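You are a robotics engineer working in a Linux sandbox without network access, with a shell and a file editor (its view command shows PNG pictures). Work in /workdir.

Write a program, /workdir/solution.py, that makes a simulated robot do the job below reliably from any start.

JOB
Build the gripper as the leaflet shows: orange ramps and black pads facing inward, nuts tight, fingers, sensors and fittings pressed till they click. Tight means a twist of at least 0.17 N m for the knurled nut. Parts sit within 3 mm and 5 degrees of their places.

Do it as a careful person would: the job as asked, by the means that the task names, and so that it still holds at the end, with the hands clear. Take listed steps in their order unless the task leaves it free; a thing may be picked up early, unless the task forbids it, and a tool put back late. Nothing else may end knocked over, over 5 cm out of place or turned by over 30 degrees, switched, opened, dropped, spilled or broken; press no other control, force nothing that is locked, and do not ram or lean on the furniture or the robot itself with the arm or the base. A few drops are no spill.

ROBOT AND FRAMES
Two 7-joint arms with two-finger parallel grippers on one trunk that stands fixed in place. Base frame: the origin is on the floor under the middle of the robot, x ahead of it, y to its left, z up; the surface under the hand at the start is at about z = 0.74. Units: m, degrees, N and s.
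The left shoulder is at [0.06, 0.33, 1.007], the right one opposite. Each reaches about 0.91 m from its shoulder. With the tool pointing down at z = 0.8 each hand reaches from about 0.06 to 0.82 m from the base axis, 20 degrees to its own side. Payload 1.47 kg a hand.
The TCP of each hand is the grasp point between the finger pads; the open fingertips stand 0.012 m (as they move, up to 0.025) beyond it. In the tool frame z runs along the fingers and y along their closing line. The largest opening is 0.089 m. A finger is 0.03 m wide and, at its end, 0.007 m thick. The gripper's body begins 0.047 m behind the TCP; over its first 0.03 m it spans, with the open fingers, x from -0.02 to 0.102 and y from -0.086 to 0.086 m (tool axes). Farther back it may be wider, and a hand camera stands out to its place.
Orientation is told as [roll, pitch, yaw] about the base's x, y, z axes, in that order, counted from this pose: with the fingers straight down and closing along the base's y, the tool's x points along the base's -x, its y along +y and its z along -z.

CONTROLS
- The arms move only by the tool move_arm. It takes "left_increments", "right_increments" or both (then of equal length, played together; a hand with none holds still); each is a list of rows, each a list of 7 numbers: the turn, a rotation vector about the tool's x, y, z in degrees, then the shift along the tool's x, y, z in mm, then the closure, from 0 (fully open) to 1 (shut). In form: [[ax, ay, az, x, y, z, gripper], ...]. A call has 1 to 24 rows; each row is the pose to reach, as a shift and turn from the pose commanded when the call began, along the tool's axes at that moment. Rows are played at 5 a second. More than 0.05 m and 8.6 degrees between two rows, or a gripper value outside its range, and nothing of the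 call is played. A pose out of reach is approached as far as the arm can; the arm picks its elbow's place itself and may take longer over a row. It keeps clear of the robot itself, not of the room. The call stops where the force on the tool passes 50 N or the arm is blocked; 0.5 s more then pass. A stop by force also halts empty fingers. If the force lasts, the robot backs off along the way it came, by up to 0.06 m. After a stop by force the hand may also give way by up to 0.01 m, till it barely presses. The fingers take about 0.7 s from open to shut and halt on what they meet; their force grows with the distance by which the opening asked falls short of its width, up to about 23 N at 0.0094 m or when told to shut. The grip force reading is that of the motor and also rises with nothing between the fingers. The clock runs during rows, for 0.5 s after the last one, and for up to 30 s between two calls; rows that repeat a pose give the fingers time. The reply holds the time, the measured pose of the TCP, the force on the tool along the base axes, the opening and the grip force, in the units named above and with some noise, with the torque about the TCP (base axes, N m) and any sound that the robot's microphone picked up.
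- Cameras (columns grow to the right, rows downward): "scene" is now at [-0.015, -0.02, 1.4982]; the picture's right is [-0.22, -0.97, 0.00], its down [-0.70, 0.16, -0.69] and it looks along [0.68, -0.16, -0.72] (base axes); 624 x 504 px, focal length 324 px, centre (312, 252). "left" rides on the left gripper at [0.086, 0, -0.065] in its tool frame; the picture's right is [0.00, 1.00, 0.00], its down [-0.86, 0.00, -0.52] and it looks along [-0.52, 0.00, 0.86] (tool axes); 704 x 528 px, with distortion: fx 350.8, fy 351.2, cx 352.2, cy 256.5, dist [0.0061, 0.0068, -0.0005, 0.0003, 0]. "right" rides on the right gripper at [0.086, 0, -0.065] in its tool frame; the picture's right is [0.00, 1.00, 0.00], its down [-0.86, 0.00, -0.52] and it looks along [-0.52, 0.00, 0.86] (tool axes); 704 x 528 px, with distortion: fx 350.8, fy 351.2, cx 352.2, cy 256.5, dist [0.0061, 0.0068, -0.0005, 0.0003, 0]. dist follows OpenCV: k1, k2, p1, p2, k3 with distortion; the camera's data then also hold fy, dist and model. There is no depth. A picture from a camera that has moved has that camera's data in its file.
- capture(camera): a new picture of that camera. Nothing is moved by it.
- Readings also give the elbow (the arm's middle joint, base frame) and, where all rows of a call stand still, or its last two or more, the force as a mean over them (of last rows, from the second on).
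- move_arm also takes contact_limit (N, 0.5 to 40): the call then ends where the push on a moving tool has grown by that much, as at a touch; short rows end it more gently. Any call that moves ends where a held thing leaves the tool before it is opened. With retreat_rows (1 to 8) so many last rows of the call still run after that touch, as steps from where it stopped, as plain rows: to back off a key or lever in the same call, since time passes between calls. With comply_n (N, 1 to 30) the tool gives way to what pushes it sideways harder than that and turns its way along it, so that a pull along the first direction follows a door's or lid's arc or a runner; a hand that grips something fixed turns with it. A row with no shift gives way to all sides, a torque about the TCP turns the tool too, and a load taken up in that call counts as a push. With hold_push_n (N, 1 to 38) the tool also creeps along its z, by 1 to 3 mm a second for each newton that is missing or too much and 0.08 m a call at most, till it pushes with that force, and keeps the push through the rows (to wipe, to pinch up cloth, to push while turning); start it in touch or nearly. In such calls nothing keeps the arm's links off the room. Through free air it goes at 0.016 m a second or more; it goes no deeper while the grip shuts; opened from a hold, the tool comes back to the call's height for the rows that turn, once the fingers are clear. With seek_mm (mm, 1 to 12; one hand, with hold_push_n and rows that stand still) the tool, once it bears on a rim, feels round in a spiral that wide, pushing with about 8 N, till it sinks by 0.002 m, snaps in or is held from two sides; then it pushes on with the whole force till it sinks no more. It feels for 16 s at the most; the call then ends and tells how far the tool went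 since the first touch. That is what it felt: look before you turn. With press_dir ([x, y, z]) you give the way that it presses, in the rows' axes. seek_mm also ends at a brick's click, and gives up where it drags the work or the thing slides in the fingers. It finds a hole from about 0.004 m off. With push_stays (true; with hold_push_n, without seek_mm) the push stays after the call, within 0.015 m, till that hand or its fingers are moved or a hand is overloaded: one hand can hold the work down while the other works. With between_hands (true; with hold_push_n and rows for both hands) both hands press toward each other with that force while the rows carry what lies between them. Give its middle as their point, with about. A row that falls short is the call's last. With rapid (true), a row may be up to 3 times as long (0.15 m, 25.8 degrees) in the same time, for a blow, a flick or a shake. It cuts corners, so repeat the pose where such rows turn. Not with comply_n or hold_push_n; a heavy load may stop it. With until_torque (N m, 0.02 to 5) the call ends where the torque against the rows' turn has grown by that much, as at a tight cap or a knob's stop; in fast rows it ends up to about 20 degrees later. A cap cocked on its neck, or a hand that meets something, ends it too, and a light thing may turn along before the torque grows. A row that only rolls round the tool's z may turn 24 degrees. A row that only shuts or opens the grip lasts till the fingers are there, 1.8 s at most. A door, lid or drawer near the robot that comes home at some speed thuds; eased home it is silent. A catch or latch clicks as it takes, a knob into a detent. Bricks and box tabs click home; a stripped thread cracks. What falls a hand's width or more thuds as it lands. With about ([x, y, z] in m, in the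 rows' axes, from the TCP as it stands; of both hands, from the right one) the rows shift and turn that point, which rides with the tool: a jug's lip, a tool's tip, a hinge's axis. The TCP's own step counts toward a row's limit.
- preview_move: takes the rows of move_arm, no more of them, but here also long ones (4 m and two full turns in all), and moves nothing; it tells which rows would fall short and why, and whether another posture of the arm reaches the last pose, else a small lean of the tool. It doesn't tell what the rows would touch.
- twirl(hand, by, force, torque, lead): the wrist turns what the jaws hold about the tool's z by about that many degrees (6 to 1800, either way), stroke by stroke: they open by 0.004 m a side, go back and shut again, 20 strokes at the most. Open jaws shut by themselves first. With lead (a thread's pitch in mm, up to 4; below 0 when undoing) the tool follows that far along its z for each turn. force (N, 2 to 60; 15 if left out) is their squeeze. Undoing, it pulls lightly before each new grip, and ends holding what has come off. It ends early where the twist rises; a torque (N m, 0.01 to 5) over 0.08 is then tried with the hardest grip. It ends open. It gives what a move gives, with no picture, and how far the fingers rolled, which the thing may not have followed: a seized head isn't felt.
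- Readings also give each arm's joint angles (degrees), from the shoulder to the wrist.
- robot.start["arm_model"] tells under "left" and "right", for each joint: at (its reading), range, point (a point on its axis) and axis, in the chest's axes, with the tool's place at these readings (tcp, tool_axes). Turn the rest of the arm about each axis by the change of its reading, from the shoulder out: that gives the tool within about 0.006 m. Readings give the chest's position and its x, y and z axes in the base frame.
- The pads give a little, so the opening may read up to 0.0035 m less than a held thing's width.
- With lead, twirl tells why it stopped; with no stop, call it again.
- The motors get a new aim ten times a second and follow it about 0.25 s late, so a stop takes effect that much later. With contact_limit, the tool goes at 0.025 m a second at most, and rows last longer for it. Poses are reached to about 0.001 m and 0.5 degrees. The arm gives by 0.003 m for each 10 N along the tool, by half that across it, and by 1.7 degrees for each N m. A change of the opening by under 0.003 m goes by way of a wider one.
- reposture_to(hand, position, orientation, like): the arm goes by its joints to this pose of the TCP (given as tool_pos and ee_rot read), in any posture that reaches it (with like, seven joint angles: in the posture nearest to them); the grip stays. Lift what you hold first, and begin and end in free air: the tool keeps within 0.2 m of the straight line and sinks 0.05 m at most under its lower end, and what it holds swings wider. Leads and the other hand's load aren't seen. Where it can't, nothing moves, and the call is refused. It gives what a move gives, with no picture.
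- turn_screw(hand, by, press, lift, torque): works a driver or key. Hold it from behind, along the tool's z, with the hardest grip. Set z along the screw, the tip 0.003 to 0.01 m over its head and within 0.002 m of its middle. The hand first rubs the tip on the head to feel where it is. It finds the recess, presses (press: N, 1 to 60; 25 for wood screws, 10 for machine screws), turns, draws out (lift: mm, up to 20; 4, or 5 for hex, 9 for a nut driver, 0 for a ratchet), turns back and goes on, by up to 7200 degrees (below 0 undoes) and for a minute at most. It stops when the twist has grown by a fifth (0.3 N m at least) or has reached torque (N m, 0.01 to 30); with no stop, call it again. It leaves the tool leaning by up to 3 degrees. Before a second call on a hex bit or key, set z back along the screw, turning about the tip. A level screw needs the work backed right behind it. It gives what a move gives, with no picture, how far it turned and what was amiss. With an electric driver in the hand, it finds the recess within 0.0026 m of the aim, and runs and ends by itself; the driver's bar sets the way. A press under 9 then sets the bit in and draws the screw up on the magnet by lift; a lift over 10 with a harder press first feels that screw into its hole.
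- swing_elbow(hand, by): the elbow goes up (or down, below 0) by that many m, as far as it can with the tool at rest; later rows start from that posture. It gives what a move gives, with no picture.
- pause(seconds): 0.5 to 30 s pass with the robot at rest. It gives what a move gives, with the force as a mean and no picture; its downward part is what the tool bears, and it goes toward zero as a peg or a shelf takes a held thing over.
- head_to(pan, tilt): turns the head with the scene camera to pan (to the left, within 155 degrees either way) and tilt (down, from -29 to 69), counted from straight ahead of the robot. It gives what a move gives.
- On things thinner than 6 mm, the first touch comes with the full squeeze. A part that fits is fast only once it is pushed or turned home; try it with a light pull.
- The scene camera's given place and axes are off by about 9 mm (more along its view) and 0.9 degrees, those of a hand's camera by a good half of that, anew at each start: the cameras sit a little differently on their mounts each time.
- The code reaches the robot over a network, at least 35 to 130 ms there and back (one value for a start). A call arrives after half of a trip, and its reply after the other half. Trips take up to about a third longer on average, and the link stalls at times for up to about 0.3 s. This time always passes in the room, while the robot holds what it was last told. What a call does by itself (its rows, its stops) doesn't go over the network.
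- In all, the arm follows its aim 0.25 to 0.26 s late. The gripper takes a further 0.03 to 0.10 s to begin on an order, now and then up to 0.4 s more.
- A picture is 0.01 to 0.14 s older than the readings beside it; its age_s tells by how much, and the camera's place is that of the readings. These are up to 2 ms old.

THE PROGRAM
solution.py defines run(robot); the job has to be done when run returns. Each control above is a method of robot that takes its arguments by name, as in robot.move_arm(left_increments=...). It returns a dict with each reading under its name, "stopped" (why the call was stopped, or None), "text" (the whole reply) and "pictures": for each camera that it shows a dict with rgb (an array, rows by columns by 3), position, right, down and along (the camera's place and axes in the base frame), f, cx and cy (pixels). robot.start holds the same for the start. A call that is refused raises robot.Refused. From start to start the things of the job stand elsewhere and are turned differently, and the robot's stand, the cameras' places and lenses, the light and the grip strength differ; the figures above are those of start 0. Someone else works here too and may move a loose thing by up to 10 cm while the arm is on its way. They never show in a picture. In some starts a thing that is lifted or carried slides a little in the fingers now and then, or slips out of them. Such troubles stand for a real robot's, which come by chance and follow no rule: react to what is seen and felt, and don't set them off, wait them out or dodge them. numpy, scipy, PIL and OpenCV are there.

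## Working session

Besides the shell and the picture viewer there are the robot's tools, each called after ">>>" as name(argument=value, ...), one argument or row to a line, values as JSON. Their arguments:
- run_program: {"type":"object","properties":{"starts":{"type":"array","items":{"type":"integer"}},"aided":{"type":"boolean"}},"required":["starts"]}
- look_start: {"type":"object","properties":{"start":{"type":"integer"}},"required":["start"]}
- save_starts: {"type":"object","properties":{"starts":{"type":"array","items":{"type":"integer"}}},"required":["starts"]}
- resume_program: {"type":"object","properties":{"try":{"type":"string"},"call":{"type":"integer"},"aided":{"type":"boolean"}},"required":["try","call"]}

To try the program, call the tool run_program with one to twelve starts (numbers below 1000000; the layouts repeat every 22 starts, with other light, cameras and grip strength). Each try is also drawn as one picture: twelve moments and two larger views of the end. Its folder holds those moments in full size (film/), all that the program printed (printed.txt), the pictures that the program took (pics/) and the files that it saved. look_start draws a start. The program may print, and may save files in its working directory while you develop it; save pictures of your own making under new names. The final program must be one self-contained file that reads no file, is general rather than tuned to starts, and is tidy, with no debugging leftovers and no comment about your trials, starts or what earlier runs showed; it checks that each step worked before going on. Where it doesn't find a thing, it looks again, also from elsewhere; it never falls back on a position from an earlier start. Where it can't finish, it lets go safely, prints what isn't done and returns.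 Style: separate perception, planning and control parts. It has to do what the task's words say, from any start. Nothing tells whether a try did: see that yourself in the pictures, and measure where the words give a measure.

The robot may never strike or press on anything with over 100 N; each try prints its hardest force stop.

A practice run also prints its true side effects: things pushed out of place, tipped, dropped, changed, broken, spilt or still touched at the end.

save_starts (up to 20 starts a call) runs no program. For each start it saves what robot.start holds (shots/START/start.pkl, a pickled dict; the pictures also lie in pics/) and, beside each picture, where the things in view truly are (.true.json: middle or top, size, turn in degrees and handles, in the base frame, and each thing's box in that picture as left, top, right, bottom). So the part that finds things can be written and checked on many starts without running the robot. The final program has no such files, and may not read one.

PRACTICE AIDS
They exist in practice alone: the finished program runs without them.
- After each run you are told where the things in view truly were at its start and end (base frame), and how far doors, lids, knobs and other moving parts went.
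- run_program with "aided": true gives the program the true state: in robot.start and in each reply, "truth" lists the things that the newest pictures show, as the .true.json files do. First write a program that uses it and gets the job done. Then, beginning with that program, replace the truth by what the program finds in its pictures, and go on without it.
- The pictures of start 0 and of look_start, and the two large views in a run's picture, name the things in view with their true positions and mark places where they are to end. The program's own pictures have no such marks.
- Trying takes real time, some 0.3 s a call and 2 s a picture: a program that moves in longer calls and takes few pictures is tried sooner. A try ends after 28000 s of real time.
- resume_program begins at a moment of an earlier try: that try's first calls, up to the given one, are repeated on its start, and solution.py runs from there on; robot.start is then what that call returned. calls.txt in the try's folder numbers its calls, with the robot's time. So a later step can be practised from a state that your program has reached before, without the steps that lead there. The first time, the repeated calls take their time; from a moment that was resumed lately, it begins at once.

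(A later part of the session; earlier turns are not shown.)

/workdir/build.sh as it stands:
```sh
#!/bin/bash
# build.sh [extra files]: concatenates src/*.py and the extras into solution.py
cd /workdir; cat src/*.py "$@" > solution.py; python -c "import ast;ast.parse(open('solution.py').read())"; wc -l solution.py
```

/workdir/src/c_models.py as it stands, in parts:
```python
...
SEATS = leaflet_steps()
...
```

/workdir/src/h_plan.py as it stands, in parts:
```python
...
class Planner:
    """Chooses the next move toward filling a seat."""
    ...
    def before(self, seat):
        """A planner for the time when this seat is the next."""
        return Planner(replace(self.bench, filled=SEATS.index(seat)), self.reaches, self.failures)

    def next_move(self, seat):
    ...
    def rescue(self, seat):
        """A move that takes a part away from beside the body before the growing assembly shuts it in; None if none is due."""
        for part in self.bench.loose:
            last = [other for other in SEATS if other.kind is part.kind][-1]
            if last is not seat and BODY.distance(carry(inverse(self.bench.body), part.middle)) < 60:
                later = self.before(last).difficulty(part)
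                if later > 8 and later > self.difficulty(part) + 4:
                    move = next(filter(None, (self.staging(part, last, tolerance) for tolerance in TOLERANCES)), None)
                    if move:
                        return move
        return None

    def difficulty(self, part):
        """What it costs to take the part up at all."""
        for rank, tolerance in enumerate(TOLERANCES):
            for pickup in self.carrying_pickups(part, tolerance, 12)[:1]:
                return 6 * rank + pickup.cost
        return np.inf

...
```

```bash
cd /workdir && python - <<'EOF'
p='src/h_plan.py';s=open(p).read()
s=s.replace('''        return Planner(replace(self.bench, filled=SEATS.index(seat)), self.reaches, self.failures)
''','''        filled = SEATS.index(seat)
        loose = [part for part in self.bench.loose if any(part.kind is other.kind for other in SEATS[filled:])]
        return Planner(replace(self.bench, filled=filled, loose=loose), self.reaches, self.failures)
''')
s=s.replace("if later > 8 and later > self.difficulty(part) + 4:","if later > 8 and self.difficulty(part) < later + 1:")
open(p,'w').write(s)
EOF
./build.sh dev/trace.py; timeout 500 python dev/plan.py 0 3 > /tmp/a.txt 2>&1 & timeout 500 python dev/plan.py 123 131 > /tmp/b.txt 2>&1; wait; cat /tmp/a.txt /tmp/b.txt | cut -c1-170 | grep "moves\|NO \|^[0-9]\|+7\|+5\|[0-9][0-9]s\|way"
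```

```text
2153 solution.py
0 [630. -90.]
   piston : u13 gap1.2 R sensor[-37, -80] w12+5 lean10 st449/436 roll-39/48 c6.0 way[-0.05 -0.17  0.98][-0.05 -0.17  0.98] ->[-110.   90.] lean10 28s 
   guide bar : u65 gap8.0 L guide [-176, 16] w36+10 lean18 st385/486 roll-19/93 c5.7 way[0. 0. 1.][-0.31 -0.    0.95] ->[-131.  171.] lean18 3s 
 moves 20 73s
3 [630.  10.]
   piston : u-0 gap2.3 L guide [-104, -6] w36+7 lean0 st493/564 roll-30/6 c3.2 ->[-160. -170.] lean0 2s 
   left nut : u2 gap10.0 R nut[-19, -102] w25+10 lean20 st470/390 roll-37/-78 c3.3 way[0. 0. 1.][-0.66 -0.69  0.29] ->[-160. -140.] lean20 11s 
 moves 22 92s
123 [630. -40.]
   piston : u-9 gap2.8 R nut[38, -78] w25+7 lean10 st595/592 roll83/-5 c5.6 way[ 0.12 -0.12  0.98][ 0.12 -0.12  0.98] ->[-130.  140.] lean10 24s 
   left jaw : u0 gap5.1 R jaw[-82, -35] w12+10 lean0 st472/586 roll-90/52 c6.8 way[0. 0. 1.][-0.2   0.    0.98] 3s 
   right finger : u9 gap4.6 L finger[-75, -90] w22+10 lean10 st542/369 roll28/58 c3.8 way[-0.14  0.11  0.98][-0.14  0.11  0.98] ->[-141.  130.] lean10 3s 
 moves 18 70s
131 [630. -40.]
   piston : u-2 gap5.2 L piston[-1, 106] w22+10 lean20 st519/411 roll-50/-48 c3.5 way[-0.    0.34  0.94][-0.    0.34  0.94] ->[-110.  120.] lean20 7s 
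 moves 18 37s
```

>>> run_program(
  starts=[11,12,13,14,15,16,17,18,19,20],
  aided=true,
)

```text
start 11: the program ran to its end; ended at 1035 s after 369 calls; force stops 0; side effects: none; picture: runs/031_start11/film.png
truly, at the start (base frame, m): brass piston middle [0.487, 0.244, 0.752], turned -100.0 degrees; guide bar middle [0.48, 0.01, 0.757], turned -90.0 degrees; sliding jaw middle [0.7, -0.022, 0.758], turned -151.0 degrees; spacer bush middle [0.552, -0.177, 0.748], turned 53.0 degrees; sliding jaw middle [0.63, -0.15, 0.758], turned 55.0 degrees; spacer bush middle [0.736, -0.065, 0.748], turned -142.0 degrees; gripper finger middle [0.562, 0.191, 0.766], turned 113.0 degrees; knurled nut middle [0.61, 0.127, 0.748], turned -45.0 degrees; jaw sensor middle [0.71, 0.16, 0.754], turned -47.0 degrees; blue air fitting middle [0.622, 0.246, 0.753], turned 126.0 degrees; gripper finger middle [0.542, -0.076, 0.766], turned 68.0 degrees; knurled nut middle [0.649, -0.094, 0.748], turned -65.0 degrees; jaw sensor middle [0.702, 0.057, 0.754], turned 169.0 degrees; red air fitting middle [0.476, -0.155, 0.753], turned -173.0 degrees; yellow fuse plug middle [0.55, -0.36, 0.753], turned -90.0 degrees; blue relay middle [0.62, -0.36, 0.76], turned -90.0 degrees
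truly, at the end (base frame, m): guide bar middle [0.63, 0.01, 0.811], turned -90.0 degrees; gripper finger middle [0.63, -0.02, 0.841], turned -90.0 degrees; knurled nut middle [0.63, 0.086, 0.822], turned 152.0 degrees; jaw sensor middle [0.59, 0.066, 0.798], turned -90.0 degrees; gripper finger middle [0.63, 0.04, 0.841], turned 90.0 degrees; knurled nut middle [0.63, -0.066, 0.822], turned 92.0 degrees; retaining bar middle [0.485, -0.61, 0.761], turned -90.0 degrees; brown fuse plug middle [0.485, -0.42, 0.753], turned -90.0 degrees; red fuse plug middle [0.55, -0.42, 0.753], turned -90.0 degrees; orange relay middle [0.62, -0.42, 0.76], turned -90.0 degrees; yellow fuse plug middle [0.55, -0.36, 0.753], turned -90.0 degrees; blue relay middle [0.62, -0.36, 0.76], turned -90.0 degrees; orange relay middle [0.695, -0.42, 0.76], turned -90.0 degrees; battery cover middle [0.685, 0.7, 0.749], turned -90.0 degrees; green encoder battery middle [0.73, 0.54, 0.752], turned -90.0 degrees; blue relay middle [0.695, -0.36, 0.76], turned -90.0 degrees
The gripper is built.
real 1034 cpu 69

start 12: the program ran to its end; ended at 1320 s after 502 calls; force stops 0; side effects: none; picture: runs/031_start12/film.png
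truly, at the start (base frame, m): brass piston middle [0.633, -0.063, 0.752], turned 0.0 degrees; guide bar middle [0.478, 0.044, 0.757], turned -88.0 degrees; sliding jaw middle [0.522, -0.105, 0.758], turned -24.0 degrees; spacer bush middle [0.708, 0.272, 0.748], turned -139.0 degrees; sliding jaw middle [0.485, 0.185, 0.758], turned 55.0 degrees; spacer bush middle [0.67, 0.181, 0.748], turned 109.0 degrees; gripper finger middle [0.621, 0.199, 0.766], turned 10.0 degrees; knurled nut middle [0.431, 0.201, 0.748], turned -172.0 degrees; jaw sensor middle [0.555, 0.086, 0.754], turned -111.0 degrees; blue air fitting middle [0.772, 0.119, 0.753], turned 107.0 degrees; gripper finger middle [0.724, 0.181, 0.766], turned -90.0 degrees; knurled nut middle [0.715, 0.068, 0.748], turned 128.0 degrees; jaw sensor middle [0.734, -0.046, 0.754], turned 90.0 degrees; red air fitting middle [0.576, -0.065, 0.753], turned 119.0 degrees
truly, at the end (base frame, m): guide bar middle [0.629, 0.06, 0.811], turned -90.0 degrees; gripper finger middle [0.63, 0.029, 0.841], turned -90.0 degrees; knurled nut middle [0.63, -0.016, 0.822], turned 135.0 degrees; jaw sensor middle [0.59, 0.004, 0.798], turned -90.0 degrees; blue air fitting middle [0.59, 0.079, 0.797], turned 137.0 degrees; gripper finger middle [0.63, 0.09, 0.841], turned 90.0 degrees; knurled nut middle [0.63, 0.136, 0.822], turned 92.0 degrees; red air fitting middle [0.59, 0.041, 0.797], turned -136.0 degrees; retaining bar middle [0.485, -0.56, 0.761], turned -90.0 degrees; brown fuse plug middle [0.485, -0.37, 0.753], turned -90.0 degrees; red fuse plug middle [0.55, -0.37, 0.753], turned -90.0 degrees; orange relay middle [0.62, -0.37, 0.76], turned -90.0 degrees; yellow fuse plug middle [0.55, -0.31, 0.753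], turned -90.0 degrees; green encoder battery middle [0.73, 0.59, 0.752], turned -90.0 degrees; blue relay middle [0.62, -0.31, 0.76], turned -90.0 degrees; pillar middle [0.695, -0.75, 0.762], turned -180.0 degrees
left finger: the part has shifted in the fingers
right finger: the left hand was held up: stopped in row 10 (left hand): the held thing left the tool; the commanded pose is now the measured one
The gripper is built.
real 1389 cpu 104

start 13: the program ran to its end; ended at 1095 s after 387 calls; force stops 0; side effects: none; picture: runs/031_start13/film.png
truly, at the start (base frame, m): brass piston middle [0.759, -0.017, 0.752], turned 91.0 degrees; guide bar middle [0.475, -0.058, 0.757], turned -91.0 degrees; sliding jaw middle [0.548, -0.075, 0.758], turned -129.0 degrees; spacer bush middle [0.716, 0.136, 0.748], turned -77.0 degrees; sliding jaw middle [0.704, -0.014, 0.758], turned 171.0 degrees; spacer bush middle [0.593, 0.061, 0.748], turned -72.0 degrees; gripper finger middle [0.653, 0.081, 0.766], turned -105.0 degrees; knurled nut middle [0.543, 0.031, 0.748], turned -148.0 degrees; jaw sensor middle [0.55, 0.177, 0.754], turned 30.0 degrees; blue air fitting middle [0.437, 0.074, 0.753], turned -39.0 degrees; gripper finger middle [0.555, -0.13, 0.766], turned 142.0 degrees; knurled nut middle [0.668, -0.119, 0.748], turned -60.0 degrees; jaw sensor middle [0.638, -0.337, 0.754], turned -176.0 degrees; red air fitting middle [0.532, -0.253, 0.753], turned 156.0 degrees; yellow fuse plug middle [0.55, -0.41, 0.753], turned -90.0 degrees; brown fuse plug middle [0.485, -0.47, 0.753], turned -90.0 degrees
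truly, at the end (base frame, m): guide bar middle [0.63, -0.04, 0.811], turned -90.0 degrees; gripper finger middle [0.63, -0.01, 0.841], turned 91.0 degrees; knurled nut middle [0.63, -0.116, 0.822], turned 91.0 degrees; jaw sensor middle [0.59, 0.016, 0.798], turned 89.0 degrees; blue air fitting middle [0.59, -0.021, 0.797], turned -114.0 degrees; gripper finger middle [0.63, -0.07, 0.841], turned -90.0 degrees; knurled nut middle [0.63, 0.036, 0.822], turned -83.0 degrees; jaw sensor middle [0.59, -0.096, 0.798], turned 90.0 degrees; red air fitting middle [0.59, -0.059, 0.797], turned 126.0 degrees; retaining bar middle [0.485, -0.66, 0.761], turned -90.0 degrees; brown fuse plug middle [0.485, -0.47, 0.753], turned -90.0 degrees; red fuse plug middle [0.55, -0.47, 0.753], turned -90.0 degrees; yellow fuse plug middle [0.55, -0.41, 0.753], turned -90.0 degrees; orange relay middle [0.62, -0.47, 0.76], turned -90.0 degrees; blue relay middle [0.62, -0.41, 0.76], turned -90.0 degrees; orange relay middle [0.695, -0.47, 0.76], turned -90.0 degrees
The gripper is built.
real 1126 cpu 92

start 14: the program ran to its end; ended at 1248 s after 459 calls; force stops 0; side effects: none; picture: runs/031_start14/film.png
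truly, at the start (base frame, m): brass piston middle [0.718, -0.123, 0.752], turned 82.0 degrees; guide bar middle [0.504, -0.013, 0.751], turned -90.0 degrees; sliding jaw middle [0.741, 0.164, 0.758], turned -73.0 degrees; spacer bush middle [0.684, -0.183, 0.748], turned -113.0 degrees; sliding jaw middle [0.669, 0.122, 0.758], turned 154.0 degrees; spacer bush middle [0.598, -0.045, 0.748], turned -39.0 degrees; gripper finger middle [0.61, 0.237, 0.766], turned -151.0 degrees; knurled nut middle [0.658, 0.273, 0.748], turned 59.0 degrees; jaw sensor middle [0.739, 0.106, 0.754], turned 15.0 degrees; blue air fitting middle [0.831, 0.06, 0.753], turned 125.0 degrees; gripper finger middle [0.606, -0.141, 0.766], turned -86.0 degrees; knurled nut middle [0.545, -0.221, 0.748], turned -42.0 degrees; jaw sensor middle [0.768, 0.072, 0.754], turned 97.0 degrees; red air fitting middle [0.575, 0.031, 0.753], turned -54.0 degrees
truly, at the end (base frame, m): brass piston middle [0.68, 0.01, 0.804], turned 53.0 degrees; guide bar middle [0.68, 0.009, 0.811], turned 90.0 degrees; sliding jaw middle [0.68, -0.019, 0.81], turned -90.0 degrees; gripper finger middle [0.68, 0.04, 0.841], turned 90.0 degrees; knurled nut middle [0.68, 0.086, 0.822], turned -1.0 degrees; jaw sensor middle [0.64, -0.046, 0.798], turned -90.0 degrees; blue air fitting middle [0.64, 0.029, 0.797], turned 154.0 degrees; gripper finger middle [0.68, -0.02, 0.841], turned -90.0 degrees; knurled nut middle [0.68, -0.066, 0.822], turned -44.0 degrees; jaw sensor middle [0.64, 0.066, 0.798], turned 90.0 degrees; red air fitting middle [0.64, -0.009, 0.797], turned -114.0 degrees; retaining bar middle [0.535, -0.61, 0.761], turned -90.0 degrees; brown fuse plug middle [0.535, -0.42, 0.753], turned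 -90.0 degrees; red fuse plug middle [0.6, -0.42, 0.753], turned -90.0 degrees; yellow fuse plug middle [0.6, -0.36, 0.753], turned -90.0 degrees; orange relay middle [0.67, -0.42, 0.76], turned -90.0 degrees
guide bar: the left hand was held up: stopped in row 15 (left hand): the held thing left the tool; the commanded pose is now the measured one
The gripper is built.
real 1201 cpu 99

start 15: the program ran to its end; ended at 1666 s after 740 calls; force stops 0; side effects: none; picture: runs/031_start15/film.png
truly, at the start (base frame, m): brass piston middle [0.636, 0.038, 0.752], turned -104.0 degrees; guide bar middle [0.484, -0.08, 0.757], turned -88.0 degrees; sliding jaw middle [0.756, -0.136, 0.758], turned -176.0 degrees; spacer bush middle [0.694, -0.148, 0.748], turned 161.0 degrees; sliding jaw middle [0.542, -0.058, 0.758], turned -1.0 degrees; spacer bush middle [0.616, -0.243, 0.748], turned 96.0 degrees; gripper finger middle [0.557, 0.03, 0.766], turned -59.0 degrees; knurled nut middle [0.49, 0.115, 0.748], turned -105.0 degrees; jaw sensor middle [0.429, -0.132, 0.754], turned -78.0 degrees; blue air fitting middle [0.535, 0.129, 0.753], turned -177.0 degrees; gripper finger middle [0.627, -0.396, 0.766], turned 180.0 degrees; knurled nut middle [0.708, -0.391, 0.748], turned -169.0 degrees; jaw sensor middle [0.482, -0.241, 0.754], turned 123.0 degrees; red air fitting middle [0.663, -0.288, 0.753], turned -125.0 degrees; yellow fuse plug middle [0.55, -0.46, 0.753], turned -90.0 degrees
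truly, at the end (base frame, m): brass piston middle [0.63, -0.09, 0.804], turned -119.0 degrees; guide bar middle [0.63, -0.09, 0.811], turned -90.0 degrees; sliding jaw middle [0.63, -0.12, 0.81], turned -90.0 degrees; sliding jaw middle [0.63, -0.061, 0.81], turned 90.0 degrees; spacer bush middle [0.63, -0.014, 0.8], turned 142.0 degrees; gripper finger middle [0.557, 0.03, 0.766], turned -59.0 degrees; knurled nut middle [0.63, -0.014, 0.822], turned -135.0 degrees; jaw sensor middle [0.429, -0.132, 0.754], turned -78.0 degrees; blue air fitting middle [0.493, -0.067, 0.749], turned 79.0 degrees; gripper finger middle [0.627, -0.396, 0.766], turned 180.0 degrees; knurled nut middle [0.63, -0.166, 0.822], turned -162.0 degrees; jaw sensor middle [0.482, -0.241, 0.754], turned 123.0 degrees; red air fitting middle [0.663, -0.288, 0.753], turned -125.0 degrees; brown fuse plug middle [0.485, -0.52, 0.753], turned -90.0 degrees; red fuse plug middle [0.55, -0.52, 0.753], turned -90.0 degrees; yellow fuse plug middle [0.55, -0.46, 0.753], turned -90.0 degrees
blue fitting: the part isn't seen in its place
blue fitting: there is no way to take such a part
blue fitting: there is no way to take such a part
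blue fitting: there is no way to take such a part
blue fitting: there is no way to take such a part
blue fitting: there is no way to take such a part
blue fitting: there is no way to take such a part
blue fitting: there is no way to take such a part
blue fitting: there is no way to take such a part
blue fitting: there is no way to take such a part
blue fitting: there is no way to take such a part
blue fitting: there is no way to take such a part
blue fitting: there is no way to take such a part
blue fitting: there is no way to take such a part
Not done: blue fitting, red fitting, left sensor, right sensor, left finger, right finger
real 1790 cpu 114

start 16: the program ran to its end; ended at 1362 s after 547 calls; force stops 0; side effects: none; picture: runs/031_start16/film.png
truly, at the start (base frame, m): brass piston middle [0.653, 0.034, 0.752], turned -22.0 degrees; guide bar middle [0.454, -0.071, 0.752], turned -92.0 degrees; sliding jaw middle [0.6, 0.095, 0.758], turned 175.0 degrees; spacer bush middle [0.709, 0.016, 0.748], turned 8.0 degrees; sliding jaw middle [0.473, 0.06, 0.758], turned 179.0 degrees; spacer bush middle [0.707, 0.083, 0.748], turned 52.0 degrees; gripper finger middle [0.742, -0.204, 0.766], turned -107.0 degrees; knurled nut middle [0.703, 0.156, 0.748], turned 161.0 degrees; jaw sensor middle [0.653, 0.081, 0.754], turned 107.0 degrees; blue air fitting middle [0.843, 0.115, 0.753], turned 62.0 degrees; gripper finger middle [0.55, -0.031, 0.766], turned -140.0 degrees; knurled nut middle [0.523, -0.409, 0.748], turned -65.0 degrees; jaw sensor middle [0.772, -0.257, 0.754], turned 66.0 degrees; red air fitting middle [0.615, -0.217, 0.753], turned 119.0 degrees; yellow fuse plug middle [0.55, -0.46, 0.753], turned -90.0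 degrees; blue relay middle [0.62, -0.46, 0.76], turned -90.0 degrees
truly, at the end (base frame, m): brass piston middle [0.63, -0.091, 0.804], turned -63.0 degrees; guide bar middle [0.63, -0.09, 0.811], turned -90.0 degrees; sliding jaw middle [0.63, -0.062, 0.81], turned 90.0 degrees; sliding jaw middle [0.63, -0.12, 0.81], turned -90.0 degrees; spacer bush middle [0.63, -0.015, 0.8], turned 22.0 degrees; gripper finger middle [0.63, -0.06, 0.841], turned 90.0 degrees; knurled nut middle [0.63, -0.014, 0.822], turned 121.0 degrees; jaw sensor middle [0.59, -0.034, 0.798], turned 90.0 degrees; blue air fitting middle [0.59, -0.071, 0.797], turned -43.0 degrees; gripper finger middle [0.63, -0.121, 0.841], turned -90.0 degrees; knurled nut middle [0.63, -0.166, 0.822], turned -61.0 degrees; jaw sensor middle [0.59, -0.146, 0.798], turned 90.0 degrees; red air fitting middle [0.59, -0.109, 0.797], turned -152.0 degrees; brown fuse plug middle [0.485, -0.52, 0.753], turned -90.0 degrees; red fuse plug middle [0.55, -0.52, 0.753], turned -90.0 degrees; yellow fuse plug middle [0.55, -0.46, 0.753], turned -90.0 degrees
piston: the fingers didn't close on the part
left sensor: the part doesn't click home
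left finger: the right hand was held up: stopped in row 12 (right hand): the held thing left the tool; the commanded pose is now the measured one
The gripper is built.
real 1381 cpu 89

start 17: the program ran to its end; ended at 1387 s after 519 calls; force stops 0; side effects: none; picture: runs/031_start17/film.png
truly, at the start (base frame, m): brass piston middle [0.593, 0.236, 0.752], turned -42.0 degrees; guide bar middle [0.526, -0.072, 0.752], turned -67.0 degrees; sliding jaw middle [0.731, 0.185, 0.758], turned -85.0 degrees; spacer bush middle [0.623, -0.108, 0.748], turned 38.0 degrees; sliding jaw middle [0.776, -0.167, 0.758], turned -23.0 degrees; spacer bush middle [0.661, -0.152, 0.748], turned -139.0 degrees; gripper finger middle [0.512, 0.24, 0.766], turned -112.0 degrees; knurled nut middle [0.803, 0.205, 0.748], turned 72.0 degrees; jaw sensor middle [0.719, 0.098, 0.754], turned -131.0 degrees; blue air fitting middle [0.646, 0.164, 0.753], turned 63.0 degrees; gripper finger middle [0.809, 0.012, 0.766], turned 110.0 degrees; knurled nut middle [0.759, -0.037, 0.748], turned 136.0 degrees; jaw sensor middle [0.687, 0.155, 0.754], turned -33.0 degrees; red air fitting middle [0.715, -0.321, 0.753], turned -100.0 degrees; retaining bar middle [0.535, -0.61, 0.761], turned -90.0 degrees; brown fuse plug middle [0.535, -0.42, 0.753], turned -90.0 degrees
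truly, at the end (base frame, m): guide bar middle [0.68, 0.011, 0.811], turned -90.0 degrees; sliding jaw middle [0.68, -0.02, 0.81], turned -90.0 degrees; spacer bush middle [0.68, 0.086, 0.8], turned -153.0 degrees; gripper finger middle [0.68, 0.04, 0.841], turned 90.0 degrees; knurled nut middle [0.68, -0.066, 0.822], turned -43.0 degrees; jaw sensor middle [0.64, -0.046, 0.798], turned 90.0 degrees; blue air fitting middle [0.64, 0.029, 0.797], turned 93.0 degrees; gripper finger middle [0.68, -0.021, 0.841], turned -90.0 degrees; knurled nut middle [0.68, 0.086, 0.822], turned -170.0 degrees; jaw sensor middle [0.64, 0.066, 0.798], turned -90.0 degrees; red air fitting middle [0.64, -0.009, 0.797], turned -84.0 degrees; retaining bar middle [0.535, -0.61, 0.761], turned -90.0 degrees; brown fuse plug middle [0.535, -0.42, 0.753], turned -90.0 degrees; red fuse plug middle [0.6, -0.42, 0.753], turned -90.0 degrees; yellow fuse plug middle [0.6, -0.36, 0.753], turned -90.0 degrees; orange relay middle [0.67, -0.42, 0.76], turned -90.0 degrees
left nut: the part isn't where it was
right finger: the fingers met something on their way to the part
The gripper is built.
real 1420 cpu 114

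start 18: the program ran to its end; ended at 1106 s after 392 calls; force stops 0; side effects: none; picture: runs/031_start18/film.png
truly, at the start (base frame, m): brass piston middle [0.611, 0.109, 0.752], turned -170.0 degrees; guide bar middle [0.48, 0.001, 0.757], turned -97.0 degrees; sliding jaw middle [0.742, 0.169, 0.758], turned -104.0 degrees; spacer bush middle [0.716, -0.038, 0.748], turned -32.0 degrees; sliding jaw middle [0.573, -0.098, 0.758], turned 24.0 degrees; spacer bush middle [0.604, -0.248, 0.748], turned 45.0 degrees; gripper finger middle [0.493, 0.172, 0.766], turned -128.0 degrees; knurled nut middle [0.594, 0.181, 0.748], turned 159.0 degrees; jaw sensor middle [0.622, -0.086, 0.754], turned -11.0 degrees; blue air fitting middle [0.573, 0.249, 0.753], turned 143.0 degrees; gripper finger middle [0.565, -0.189, 0.766], turned 174.0 degrees; knurled nut middle [0.714, 0.07, 0.748], turned 164.0 degrees; jaw sensor middle [0.476, -0.19, 0.754], turned -116.0 degrees; red air fitting middle [0.724, -0.109, 0.753], turned -118.0 degrees; retaining bar middle [0.485, -0.61, 0.761], turned -90.0 degrees; brown fuse plug middle [0.485, -0.42, 0.753], turned -90.0 degrees
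truly, at the end (base frame, m): brass piston middle [0.63, 0.01, 0.804], turned -141.0 degrees; guide bar middle [0.63, 0.01, 0.811], turned -90.0 degrees; sliding jaw middle [0.63, -0.019, 0.81], turned -90.0 degrees; gripper finger middle [0.63, 0.041, 0.841], turned 90.0 degrees; knurled nut middle [0.63, 0.086, 0.822], turned 121.0 degrees; jaw sensor middle [0.59, -0.046, 0.798], turned 90.0 degrees; blue air fitting middle [0.59, 0.029, 0.797], turned 173.0 degrees; gripper finger middle [0.63, -0.021, 0.841], turned -90.0 degrees; knurled nut middle [0.63, -0.066, 0.822], turned 112.0 degrees; jaw sensor middle [0.59, 0.066, 0.798], turned -90.0 degrees; red air fitting middle [0.59, -0.009, 0.797], turned -163.0 degrees; retaining bar middle [0.485, -0.61, 0.761], turned -90.0 degrees; brown fuse plug middle [0.485, -0.42, 0.753], turned -90.0 degrees; red fuse plug middle [0.55, -0.42, 0.753], turned -90.0 degrees; orange relay middle [0.62, -0.42, 0.76], turned -90.0 degrees; yellow fuse plug middle [0.55, -0.36, 0.753], turned -90.0 degrees
left jaw: the fingers met something on their way to the part
The gripper is built.
real 1107 cpu 88

start 19: the program ran to its end; ended at 1146 s after 423 calls; force stops 0; side effects: none; picture: runs/031_start19/film.png
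truly, at the start (base frame, m): brass piston middle [0.747, 0.18, 0.752], turned -125.0 degrees; guide bar middle [0.478, -0.054, 0.757], turned -86.0 degrees; sliding jaw middle [0.637, 0.087, 0.758], turned 57.0 degrees; spacer bush middle [0.591, 0.15, 0.748], turned -135.0 degrees; sliding jaw middle [0.767, -0.21, 0.758], turned 62.0 degrees; gripper finger middle [0.696, 0.22, 0.766], turned -174.0 degrees; knurled nut middle [0.465, 0.174, 0.748], turned 144.0 degrees; jaw sensor middle [0.679, 0.071, 0.754], turned -68.0 degrees; blue air fitting middle [0.538, 0.177, 0.753], turned -118.0 degrees; gripper finger middle [0.773, -0.009, 0.766], turned 156.0 degrees; knurled nut middle [0.597, -0.201, 0.748], turned -50.0 degrees; jaw sensor middle [0.613, -0.259, 0.754], turned 66.0 degrees; red air fitting middle [0.696, -0.172, 0.753], turned -152.0 degrees
truly, at the end (base frame, m): guide bar middle [0.63, -0.041, 0.811], turned -90.0 degrees; gripper finger middle [0.63, -0.01, 0.841], turned 90.0 degrees; knurled nut middle [0.63, 0.036, 0.822], turned 122.0 degrees; jaw sensor middle [0.59, 0.016, 0.798], turned -90.0 degrees; blue air fitting middle [0.59, -0.021, 0.797], turned -73.0 degrees; gripper finger middle [0.63, -0.07, 0.841], turned -90.0 degrees; knurled nut middle [0.63, -0.116, 0.822], turned 58.0 degrees; jaw sensor middle [0.59, -0.096, 0.798], turned 90.0 degrees; red air fitting middle [0.59, -0.059, 0.797], turned -151.0 degrees; retaining bar middle [0.485, -0.66, 0.761], turned -90.0 degrees; brown fuse plug middle [0.485, -0.47, 0.753], turned -90.0 degrees; red fuse plug middle [0.55, -0.47, 0.753], turned -90.0 degrees; yellow fuse plug middle [0.55, -0.41, 0.753], turned -90.0 degrees; orange relay middle [0.62, -0.47,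 0.76], turned -90.0 degrees; blue relay middle [0.62, -0.41, 0.76], turned -90.0 degrees; orange relay middle [0.695, -0.47, 0.76], turned -90.0 degrees
right nut: the fingers didn't close on the part
The gripper is built.
real 1157 cpu 70

start 20: the program ran to its end; ended at 1138 s after 439 calls; force stops 0; side effects: none; picture: runs/031_start20/film.png
truly, at the start (base frame, m): brass piston middle [0.661, 0.232, 0.752], turned -36.0 degrees; guide bar middle [0.487, 0.053, 0.757], turned -93.0 degrees; sliding jaw middle [0.723, 0.222, 0.758], turned -171.0 degrees; spacer bush middle [0.476, -0.066, 0.748], turned -1.0 degrees; sliding jaw middle [0.614, -0.292, 0.758], turned 75.0 degrees; spacer bush middle [0.562, -0.209, 0.748], turned 6.0 degrees; gripper finger middle [0.589, 0.168, 0.766], turned 72.0 degrees; knurled nut middle [0.542, 0.12, 0.748], turned -79.0 degrees; jaw sensor middle [0.699, -0.084, 0.754], turned -142.0 degrees; blue air fitting middle [0.781, -0.071, 0.753], turned 17.0 degrees; gripper finger middle [0.57, -0.091, 0.766], turned -156.0 degrees; knurled nut middle [0.584, -0.138, 0.748], turned -145.0 degrees; jaw sensor middle [0.515, -0.159, 0.754], turned 11.0 degrees; red air fitting middle [0.679, 0.096, 0.753], turned 34.0 degrees
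truly, at the end (base frame, m): guide bar middle [0.63, 0.011, 0.811], turned -90.0 degrees; gripper finger middle [0.63, 0.04, 0.841], turned 90.0 degrees; knurled nut middle [0.63, 0.086, 0.822], turned -43.0 degrees; jaw sensor middle [0.59, -0.046, 0.798], turned -90.0 degrees; blue air fitting middle [0.59, 0.029, 0.797], turned 166.0 degrees; gripper finger middle [0.63, -0.022, 0.841], turned -90.0 degrees; knurled nut middle [0.63, -0.066, 0.822], turned 132.0 degrees; red air fitting middle [0.59, -0.009, 0.797], turned 34.0 degrees; retaining bar middle [0.485, -0.61, 0.761], turned -90.0 degrees; brown fuse plug middle [0.485, -0.42, 0.753], turned -90.0 degrees; red fuse plug middle [0.55, -0.42, 0.753], turned -90.0 degrees; orange relay middle [0.62, -0.42, 0.76], turned -90.0 degrees; yellow fuse plug middle [0.55, -0.36, 0.753], turned -90.0 degrees; blue relay middle [0.62, -0.36, 0.76], turned -90.0 degrees; orange relay middle [0.695, -0.42, 0.76], turned -90.0 degrees; battery cover middle [0.685, 0.7, 0.749], turned -90.0 degrees
right jaw: the right hand was held up: stopped in row 19 (right hand): the held thing left the tool; the commanded pose is now the measured one
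left bush: the right hand was held up: stopped in row 18 (right hand): the held thing left the tool; the commanded pose is now the measured one
The gripper is built.
real 1117 cpu 75
```

```bash
cd /workdir; awk '/MOVE blue/{f=1} f' runs/031_start15/trace.txt | grep -v "reposture" | head -16 | cut -c1-260; echo; for s in 12 16; do echo start $s; grep -v "reposture\|seated.*None" runs/031_start$s/trace.txt | grep -B7 -A3 ">>> .* \(finger\|sensor\)" | cut -c1-210; done
```

```text
 681.3 MOVE blue fitting: right blue fitting at [-95.17 219.25  13.  ] up1.00 w16/26 lean0 u0 way st585/517 roll7/49 -> seat
 685.6    locate #56  d[-0.11 -0.3 ] a0.0 like 0.93 edge 0.90 j[ 32  46  17  73 -14  63  -9]
 692.1    grip 16.0 g27.9 F[ 0.3 -0.4  0.2]
 692.1    imprint #57 shift[ 0. -0.  0.] weight 34 self 0.98
 700.1    held #58 blue fitting  0.0 best 0.84 at0 0.84 other 0.39
 701.9      r move_arm {'contact_limit': 4} rel.goal [ 0.05  0.51 11.4 ] F[0.4 0.  0. ] w16.0 g28.1  
 703.3      r move_arm {'contact_limit': 6} rel.goal [-0.05  0.31  5.1 ] F[-0.3 -0.5  1.5] w16.0 g28.2 stopped in row 4 (right hand): TOUCH 
 704.6      r move_arm {'contact_limit': 12} rel.goal [-0.35  0.01 -0.6 ] F[  1.5   0.3 -10.1] w16.0 g27.8 stopped in row 3 (right hand): TOUCH {'heard': 'snap'}
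 706.7      r move_arm {} rel.goal [ 0.05 -0.09  1.  ] F[0.7 0.2 1.2] w25.4 g0.0  {'heard': 'pop'}
 708.3    seated #59 blue fitting n1 None
 708.3 >>> blue fitting: the part isn't seen in its place
 776.6    seated #75 blue fitting n7 None
 776.6 MAP 16 views (to #75) body [630.03 -90.24 739.42] -0.04: 6/6 [('blue fitting', [-137.0, 23.0, 8.0], np.float64(-0.0))]
 776.6 >>> blue fitting: there is no way to take such a part
 848.4    seated #91 blue fitting n7 None
 848.4 MAP 16 views (to #91) body [630.03 -90.24 739.42] -0.04: 6/6 [('blue fitting', [-137.0, 24.0, 8.0], np.float64(-0.0))]

start 12
 949.2    held #80 sensor  0.0 best 0.66 at0 0.66 other 0.27
 950.5      l move_arm {'contact_limit': 8} rel.goal [-0.55 -0.14 -0.3 ] F[-4.4  2.7  5.8] w14.0 g28.0  
 955.3    seated #81 right sensor n1 d[-0.39 -0.12  0.  ] a1.0 edge 0.94
 955.3 MOVE left finger: left finger at [ 94.11 120.5   26.  ] up1.00 w22/32 lean0 u0 way st605/548 roll126/-44 -> seat
 968.0    locate #82  d[ 0.11 -0.45] a0.0 like 0.81 edge 0.61 j[ -6  57  36  60 -32  71 117]
 974.1    grip 22.0 g27.8 F[0.5 0.2 0.4]
 974.1    imprint #83 shift[0. 0. 0.] weight 39 self 0.75
 985.5 >>> left finger: the part has shifted in the fingers
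 986.7      l move_arm {'contact_limit': 15} rel.goal [-0.89 -0.27 26.9 ] F[ 0.  -0.7  0.6] w18.0 g27.8  
 990.5    held #84 finger SLID None best 0.17 at0 0.07 other 0.17
 992.6      l move_arm {'contact_limit': 3} rel.goal [-0.01 -0.23 17.9 ] F[ 0.1 -0.5  0.7] w18.0 g27.9 stopped in row 7 (left hand): TOUCH 
--
1137.7      l move_arm {'contact_limit': 8} rel.goal [ 0.61 -0.94 -0.2 ] F[-4.   0.9  6.2] w22.2 g27.6  
1142.0    seated #108 left finger n1 d[ 0.29 -1.    0.  ] a0.1 edge 0.75
1142.0 MOVE right finger: left finger at [ -8.94 139.38  26.  ] up1.00 w22/32 lean20 u14 way st467/439 roll-54/-44 -> [-159.01 -120.17    0.  ]
1154.1    locate #109  d[-0.15  0.18] a0.0 like 0.75 edge 0.69 j[-52  51  67 108 -37  47 -52]
1160.3    grip 21.9 g28.5 F[0.  0.7 0.1]
1160.3    imprint #110 shift[0. 0. 0.] weight 32 self 0.83
1167.4      l move_arm {} rel.goal [-23.89  20.04  56.6 ] F[ 0.  -0.8  0.4] w0.4 g22.7 stopped in row 10 (left hand): the held thing left the tool 
1167.4 >>> right finger: the left hand was held up: stopped in row 10 (left hand): the held thing left the tool; the commanded pose is now the measured one
1232.9 MAP 16 views (to #126) body [629.97  60.11 739.8 ] -0.03: 1/1 [('finger', [-167.0, -113.0, 11.0], np.float64(-0.07))]
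1232.9 MOVE right finger: right finger at [-166.65 -112.84   10.68] up-0.07 w22/32 lean30 u-9 way st382/425 roll-74/-89 -> [-160.96 -200.28    0.  ]
1252.4    locate #127  d[-0.06  0.15] a0.0 like 0.85 edge 0.72 j[  2  16  45 126 -56  51 -61]
start 16
  70.5 MAP 16 views (to #18) body [629.94 -90.21 739.84] -0.02: 14/14 [('guide bar', [-176.0, 20.0, 12.0], np.float64(0.86))]
  70.5 MOVE piston: right piston at [ 23.4  124.03  11.4 ] up1.00 w22/32 lean0 u0 way st620/546 roll-6/1 -> seat
  97.2    locate #19  d[ 0.26 -0.07] a0.0 like 0.76 edge 0.67 j[ 10  64  48  52 -43  78 -13]
 103.7    grip 0.0 g22.3 F[-0.3  0.1  0. ]
 103.7   avoid right [ 23.65 123.96  31.42] ()
 109.8 >>> piston: the fingers didn't close on the part
 175.4 MAP 16 views (to #35) body [629.94 -90.21 739.84] -0.02: 14/14 [('guide bar', [-176.0, 20.0, 12.0], np.float64(0.86))]
 175.4 MOVE piston: right piston at [-28.18 119.19  11.4 ] up1.00 w22/32 lean0 u0 way st574/546 roll-34/1 -> seat
 194.0    locate #36  d[ 0.13 -0.19] a0.0 like 0.78 edge 0.69 j[  2  55  50  75 -42  70 -35]
--
 999.5    held #89 sensor  0.0 best 0.82 at0 0.82 other 0.34
1001.1      l move_arm {'contact_limit': 4} rel.goal [ 0.12 -0.   10.9 ] F[-0.4  0.5  0.3] w14.2 g27.5  
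1002.7      l move_arm {'contact_limit': 6} rel.goal [ 0.02 -0.2   1.1 ] F[-0.2  0.6  2.3] w14.2 g27.9 stopped in row 5 (left hand): TOUCH 
1003.8      l move_arm {'contact_limit': 10} rel.goal [ 0.02 -0.3   1.  ] F[-0.3  0.5  1.8] w14.2 g27.8 stopped in row 3 (left hand): TOUCH 
1005.2      l move_arm {'contact_limit': 15} rel.goal [ 0.02 -0.6   0.4 ] F[-6.7  4.3 12.5] w14.2 g28.4  
1007.8      l move_arm {'contact_limit': 19} rel.goal [-0.08 -0.6   0.5 ] F[-0.3 -0.6  0.4] w14.2 g27.8 stopped in row 5 (left hand): TOUCH 
1009.0      l move_arm {'contact_limit': 3} rel.goal [ 0.22 -0.5   2.  ] F[-2.1  0.8 -1.7] w14.2 g28.6  
1009.0 >>> left sensor: the part doesn't click home
1010.9      l move_arm {'contact_limit': 15} rel.goal [ 0.92 -0.4  20.4 ] F[1.  0.9 0. ] w14.2 g28.2  
1014.4    held #90 sensor SLID 1.25 best 0.81 at0 0.34 other 0.28
1017.2      l move_arm {'contact_limit': 3} rel.goal [ 0.39 -0.18  1.55] F[ 0.4 -0.8  0.3] w14.2 g28.1 stopped in row 11 (left hand): TOUCH 
--
1183.5      r move_arm {'contact_limit': 8} rel.goal [-0.88 -0.   -0.21] F[ 0.5  0.3 -0.3] w13.8 g28.0 stopped in row 3 (right hand): TOUCH 
1186.6    seated #118 right sensor n1 d[-1.   -0.02  0.  ] a0.2 edge 0.89
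1186.6 MOVE left finger: right finger at [ 112.24 -113.71   26.  ] up1.00 w22/32 lean0 u0 way st617/562 roll-40/139 -> seat
1191.3    locate #119  d[-0.09 -0.  ] a0.6 like 0.77 edge 0.54 j[-12  65  51  54 -46  78 -46]
1197.6    grip 22.1 g28.1 F[ 0.2  0.4 -0.2]
1197.6    imprint #120 shift[0. 0. 0.] weight 25 self 0.71
1205.1      r move_arm {} rel.goal [ 61.74 -79.84  27.6 ] F[0.5 1.4 0.5] w0.1 g22.7 stopped in row 12 (right hand): the held thing left the tool {'heard': 'thud'}
1205.1 >>> left finger: the right hand was held up: stopped in row 12 (right hand): the held thing left the tool; the commanded pose is now the measured one
1271.4 MAP 16 views (to #136) body [629.94 -90.21 739.84] -0.02: 2/2 []
1271.4 MOVE left finger: right finger at [ 84.36 -77.3   26.  ] up1.00 w22/32 lean0 u0 way st597/562 roll6/139 -> seat
1280.5    locate #137  d[-0.28 -0.07] a1.7 like 0.78 edge 0.56 j[ -8  55  38  66 -32  69  -2]
```

```bash
cd /workdir && for s in 14 20; do echo start $s; grep -v "reposture\|seated.*None" runs/031_start$s/trace.txt | grep -B1 -A3 ">>> [lrg]" | grep -v ">>>" | cut -c1-210; done; grep -H "SLID" runs/031_*/trace.txt | cut -c10-140
```

```text
start 14
 426.5      l move_arm {} rel.goal [ 1.02 -4.66 37.27] F[-0.8 -1.5 -0.2] w0.0 g22.4 stopped in row 15 (left hand): the held thing left the tool {'left hand out of reach, approached as far as the arm can': 'row 
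 496.3 MAP 16 views (to #67) body [679.99  10.05 739.83] -0.02: 9/9 []
 496.3 MOVE guide bar: left guide bar at [-121.11  104.29    3.  ] up1.00 w36/46 lean0 u0 way st467/626 roll49/-40 -> seat
 515.9    locate #68  d[0.26 0.08] a0.0 like 0.96 edge 1.00 j[-113  -34  130  108   32   53    5]
start 20
 158.8      r move_arm {'contact_limit': 10} rel.goal [ -15.09 -266.62   13.2 ] F[-0.9  0.   0.7] w0.0 g22.3 stopped in row 19 (right hand): the held thing left the tool 
 226.2 MAP 16 views (to #44) body [630.02   9.99 739.93] -0.04: 12/12 []
 226.2 MOVE right jaw: right jaw at [ -15.36 -300.75   18.5 ] up1.00 w12/22 lean0 u0 way st481/577 roll132/-39 -> seat
 237.4    locate #45  d[ 0.32 -0.06] a0.1 like 1.01 edge 0.93 j[-11  25  17 106  -9  51 115]
--
 280.0      r move_arm {'contact_limit': 10} rel.goal [101.63 -79.48  60.2 ] F[-0.6 -0.7  0.3] w0.0 g21.2 stopped in row 18 (right hand): the held thing left the tool 
 344.6 MAP 16 views (to #66) body [630.02   9.99 739.93] -0.04: 11/11 []
 344.6 MOVE left bush: left bush at [-153.78  -75.68    8.  ] up1.00 w16/26 lean0 u0 way st498/547 roll-23/-29 -> seat
 366.2    locate #67  d[0.18 0.19] a0.0 like 0.94 edge 0.97 j[-102  -35  140  101   27   54  -64]
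start12/trace.txt: 173.3    held #30 jaw SLID None best 0.43 at0 0.40 other 0.43
start12/trace.txt: 289.0    held #44 guide bar SLID None best 0.39 at0 0.30 other 0.36
start12/trace.txt: 905.3    held #76 sensor SLID None best 0.00 at0 0.00 other 0.00
start12/trace.txt: 990.5    held #84 finger SLID None best 0.17 at0 0.07 other 0.17
start12/trace.txt:1303.8    held #132 finger SLID 2.0 best 0.73 at0 0.43 other 0.43
start13/trace.txt: 336.1    held #44 bush SLID None best 0.44 at0 0.39 other 0.42
start16/trace.txt: 350.3    held #55 bush SLID -1.5 best 0.91 at0 0.13 other 0.26
start16/trace.txt: 495.5    held #70 nut SLID 6.0 best 0.82 at0 0.10 other 0.24
start16/trace.txt:1014.4    held #90 sensor SLID 1.25 best 0.81 at0 0.34 other 0.28
start17/trace.txt: 345.6    held #45 bush SLID 1.5 best 0.59 at0 0.31 other 0.40
start18/trace.txt: 442.6    held #64 guide bar SLID 2.25 best 0.94 at0 0.22 other 0.32
start18/trace.txt: 955.0    held #84 sensor SLID 1.5 best 0.78 at0 0.22 other 0.33
start18/trace.txt: 991.4    held #88 sensor SLID None best 0.00 at0 0.00 other 0.00
start18/trace.txt:1060.1    held #95 finger SLID None best 0.50 at0 0.02 other 0.50
start18/trace.txt:1091.8    held #99 finger SLID 1.75 best 0.68 at0 0.33 other 0.48
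start19/trace.txt: 376.3    held #49 guide bar SLID None best 0.30 at0 0.27 other 0.30
start20/trace.txt: 691.3    held #87 nut SLID 8.25 best 0.84 at0 0.20 other 0.20
```

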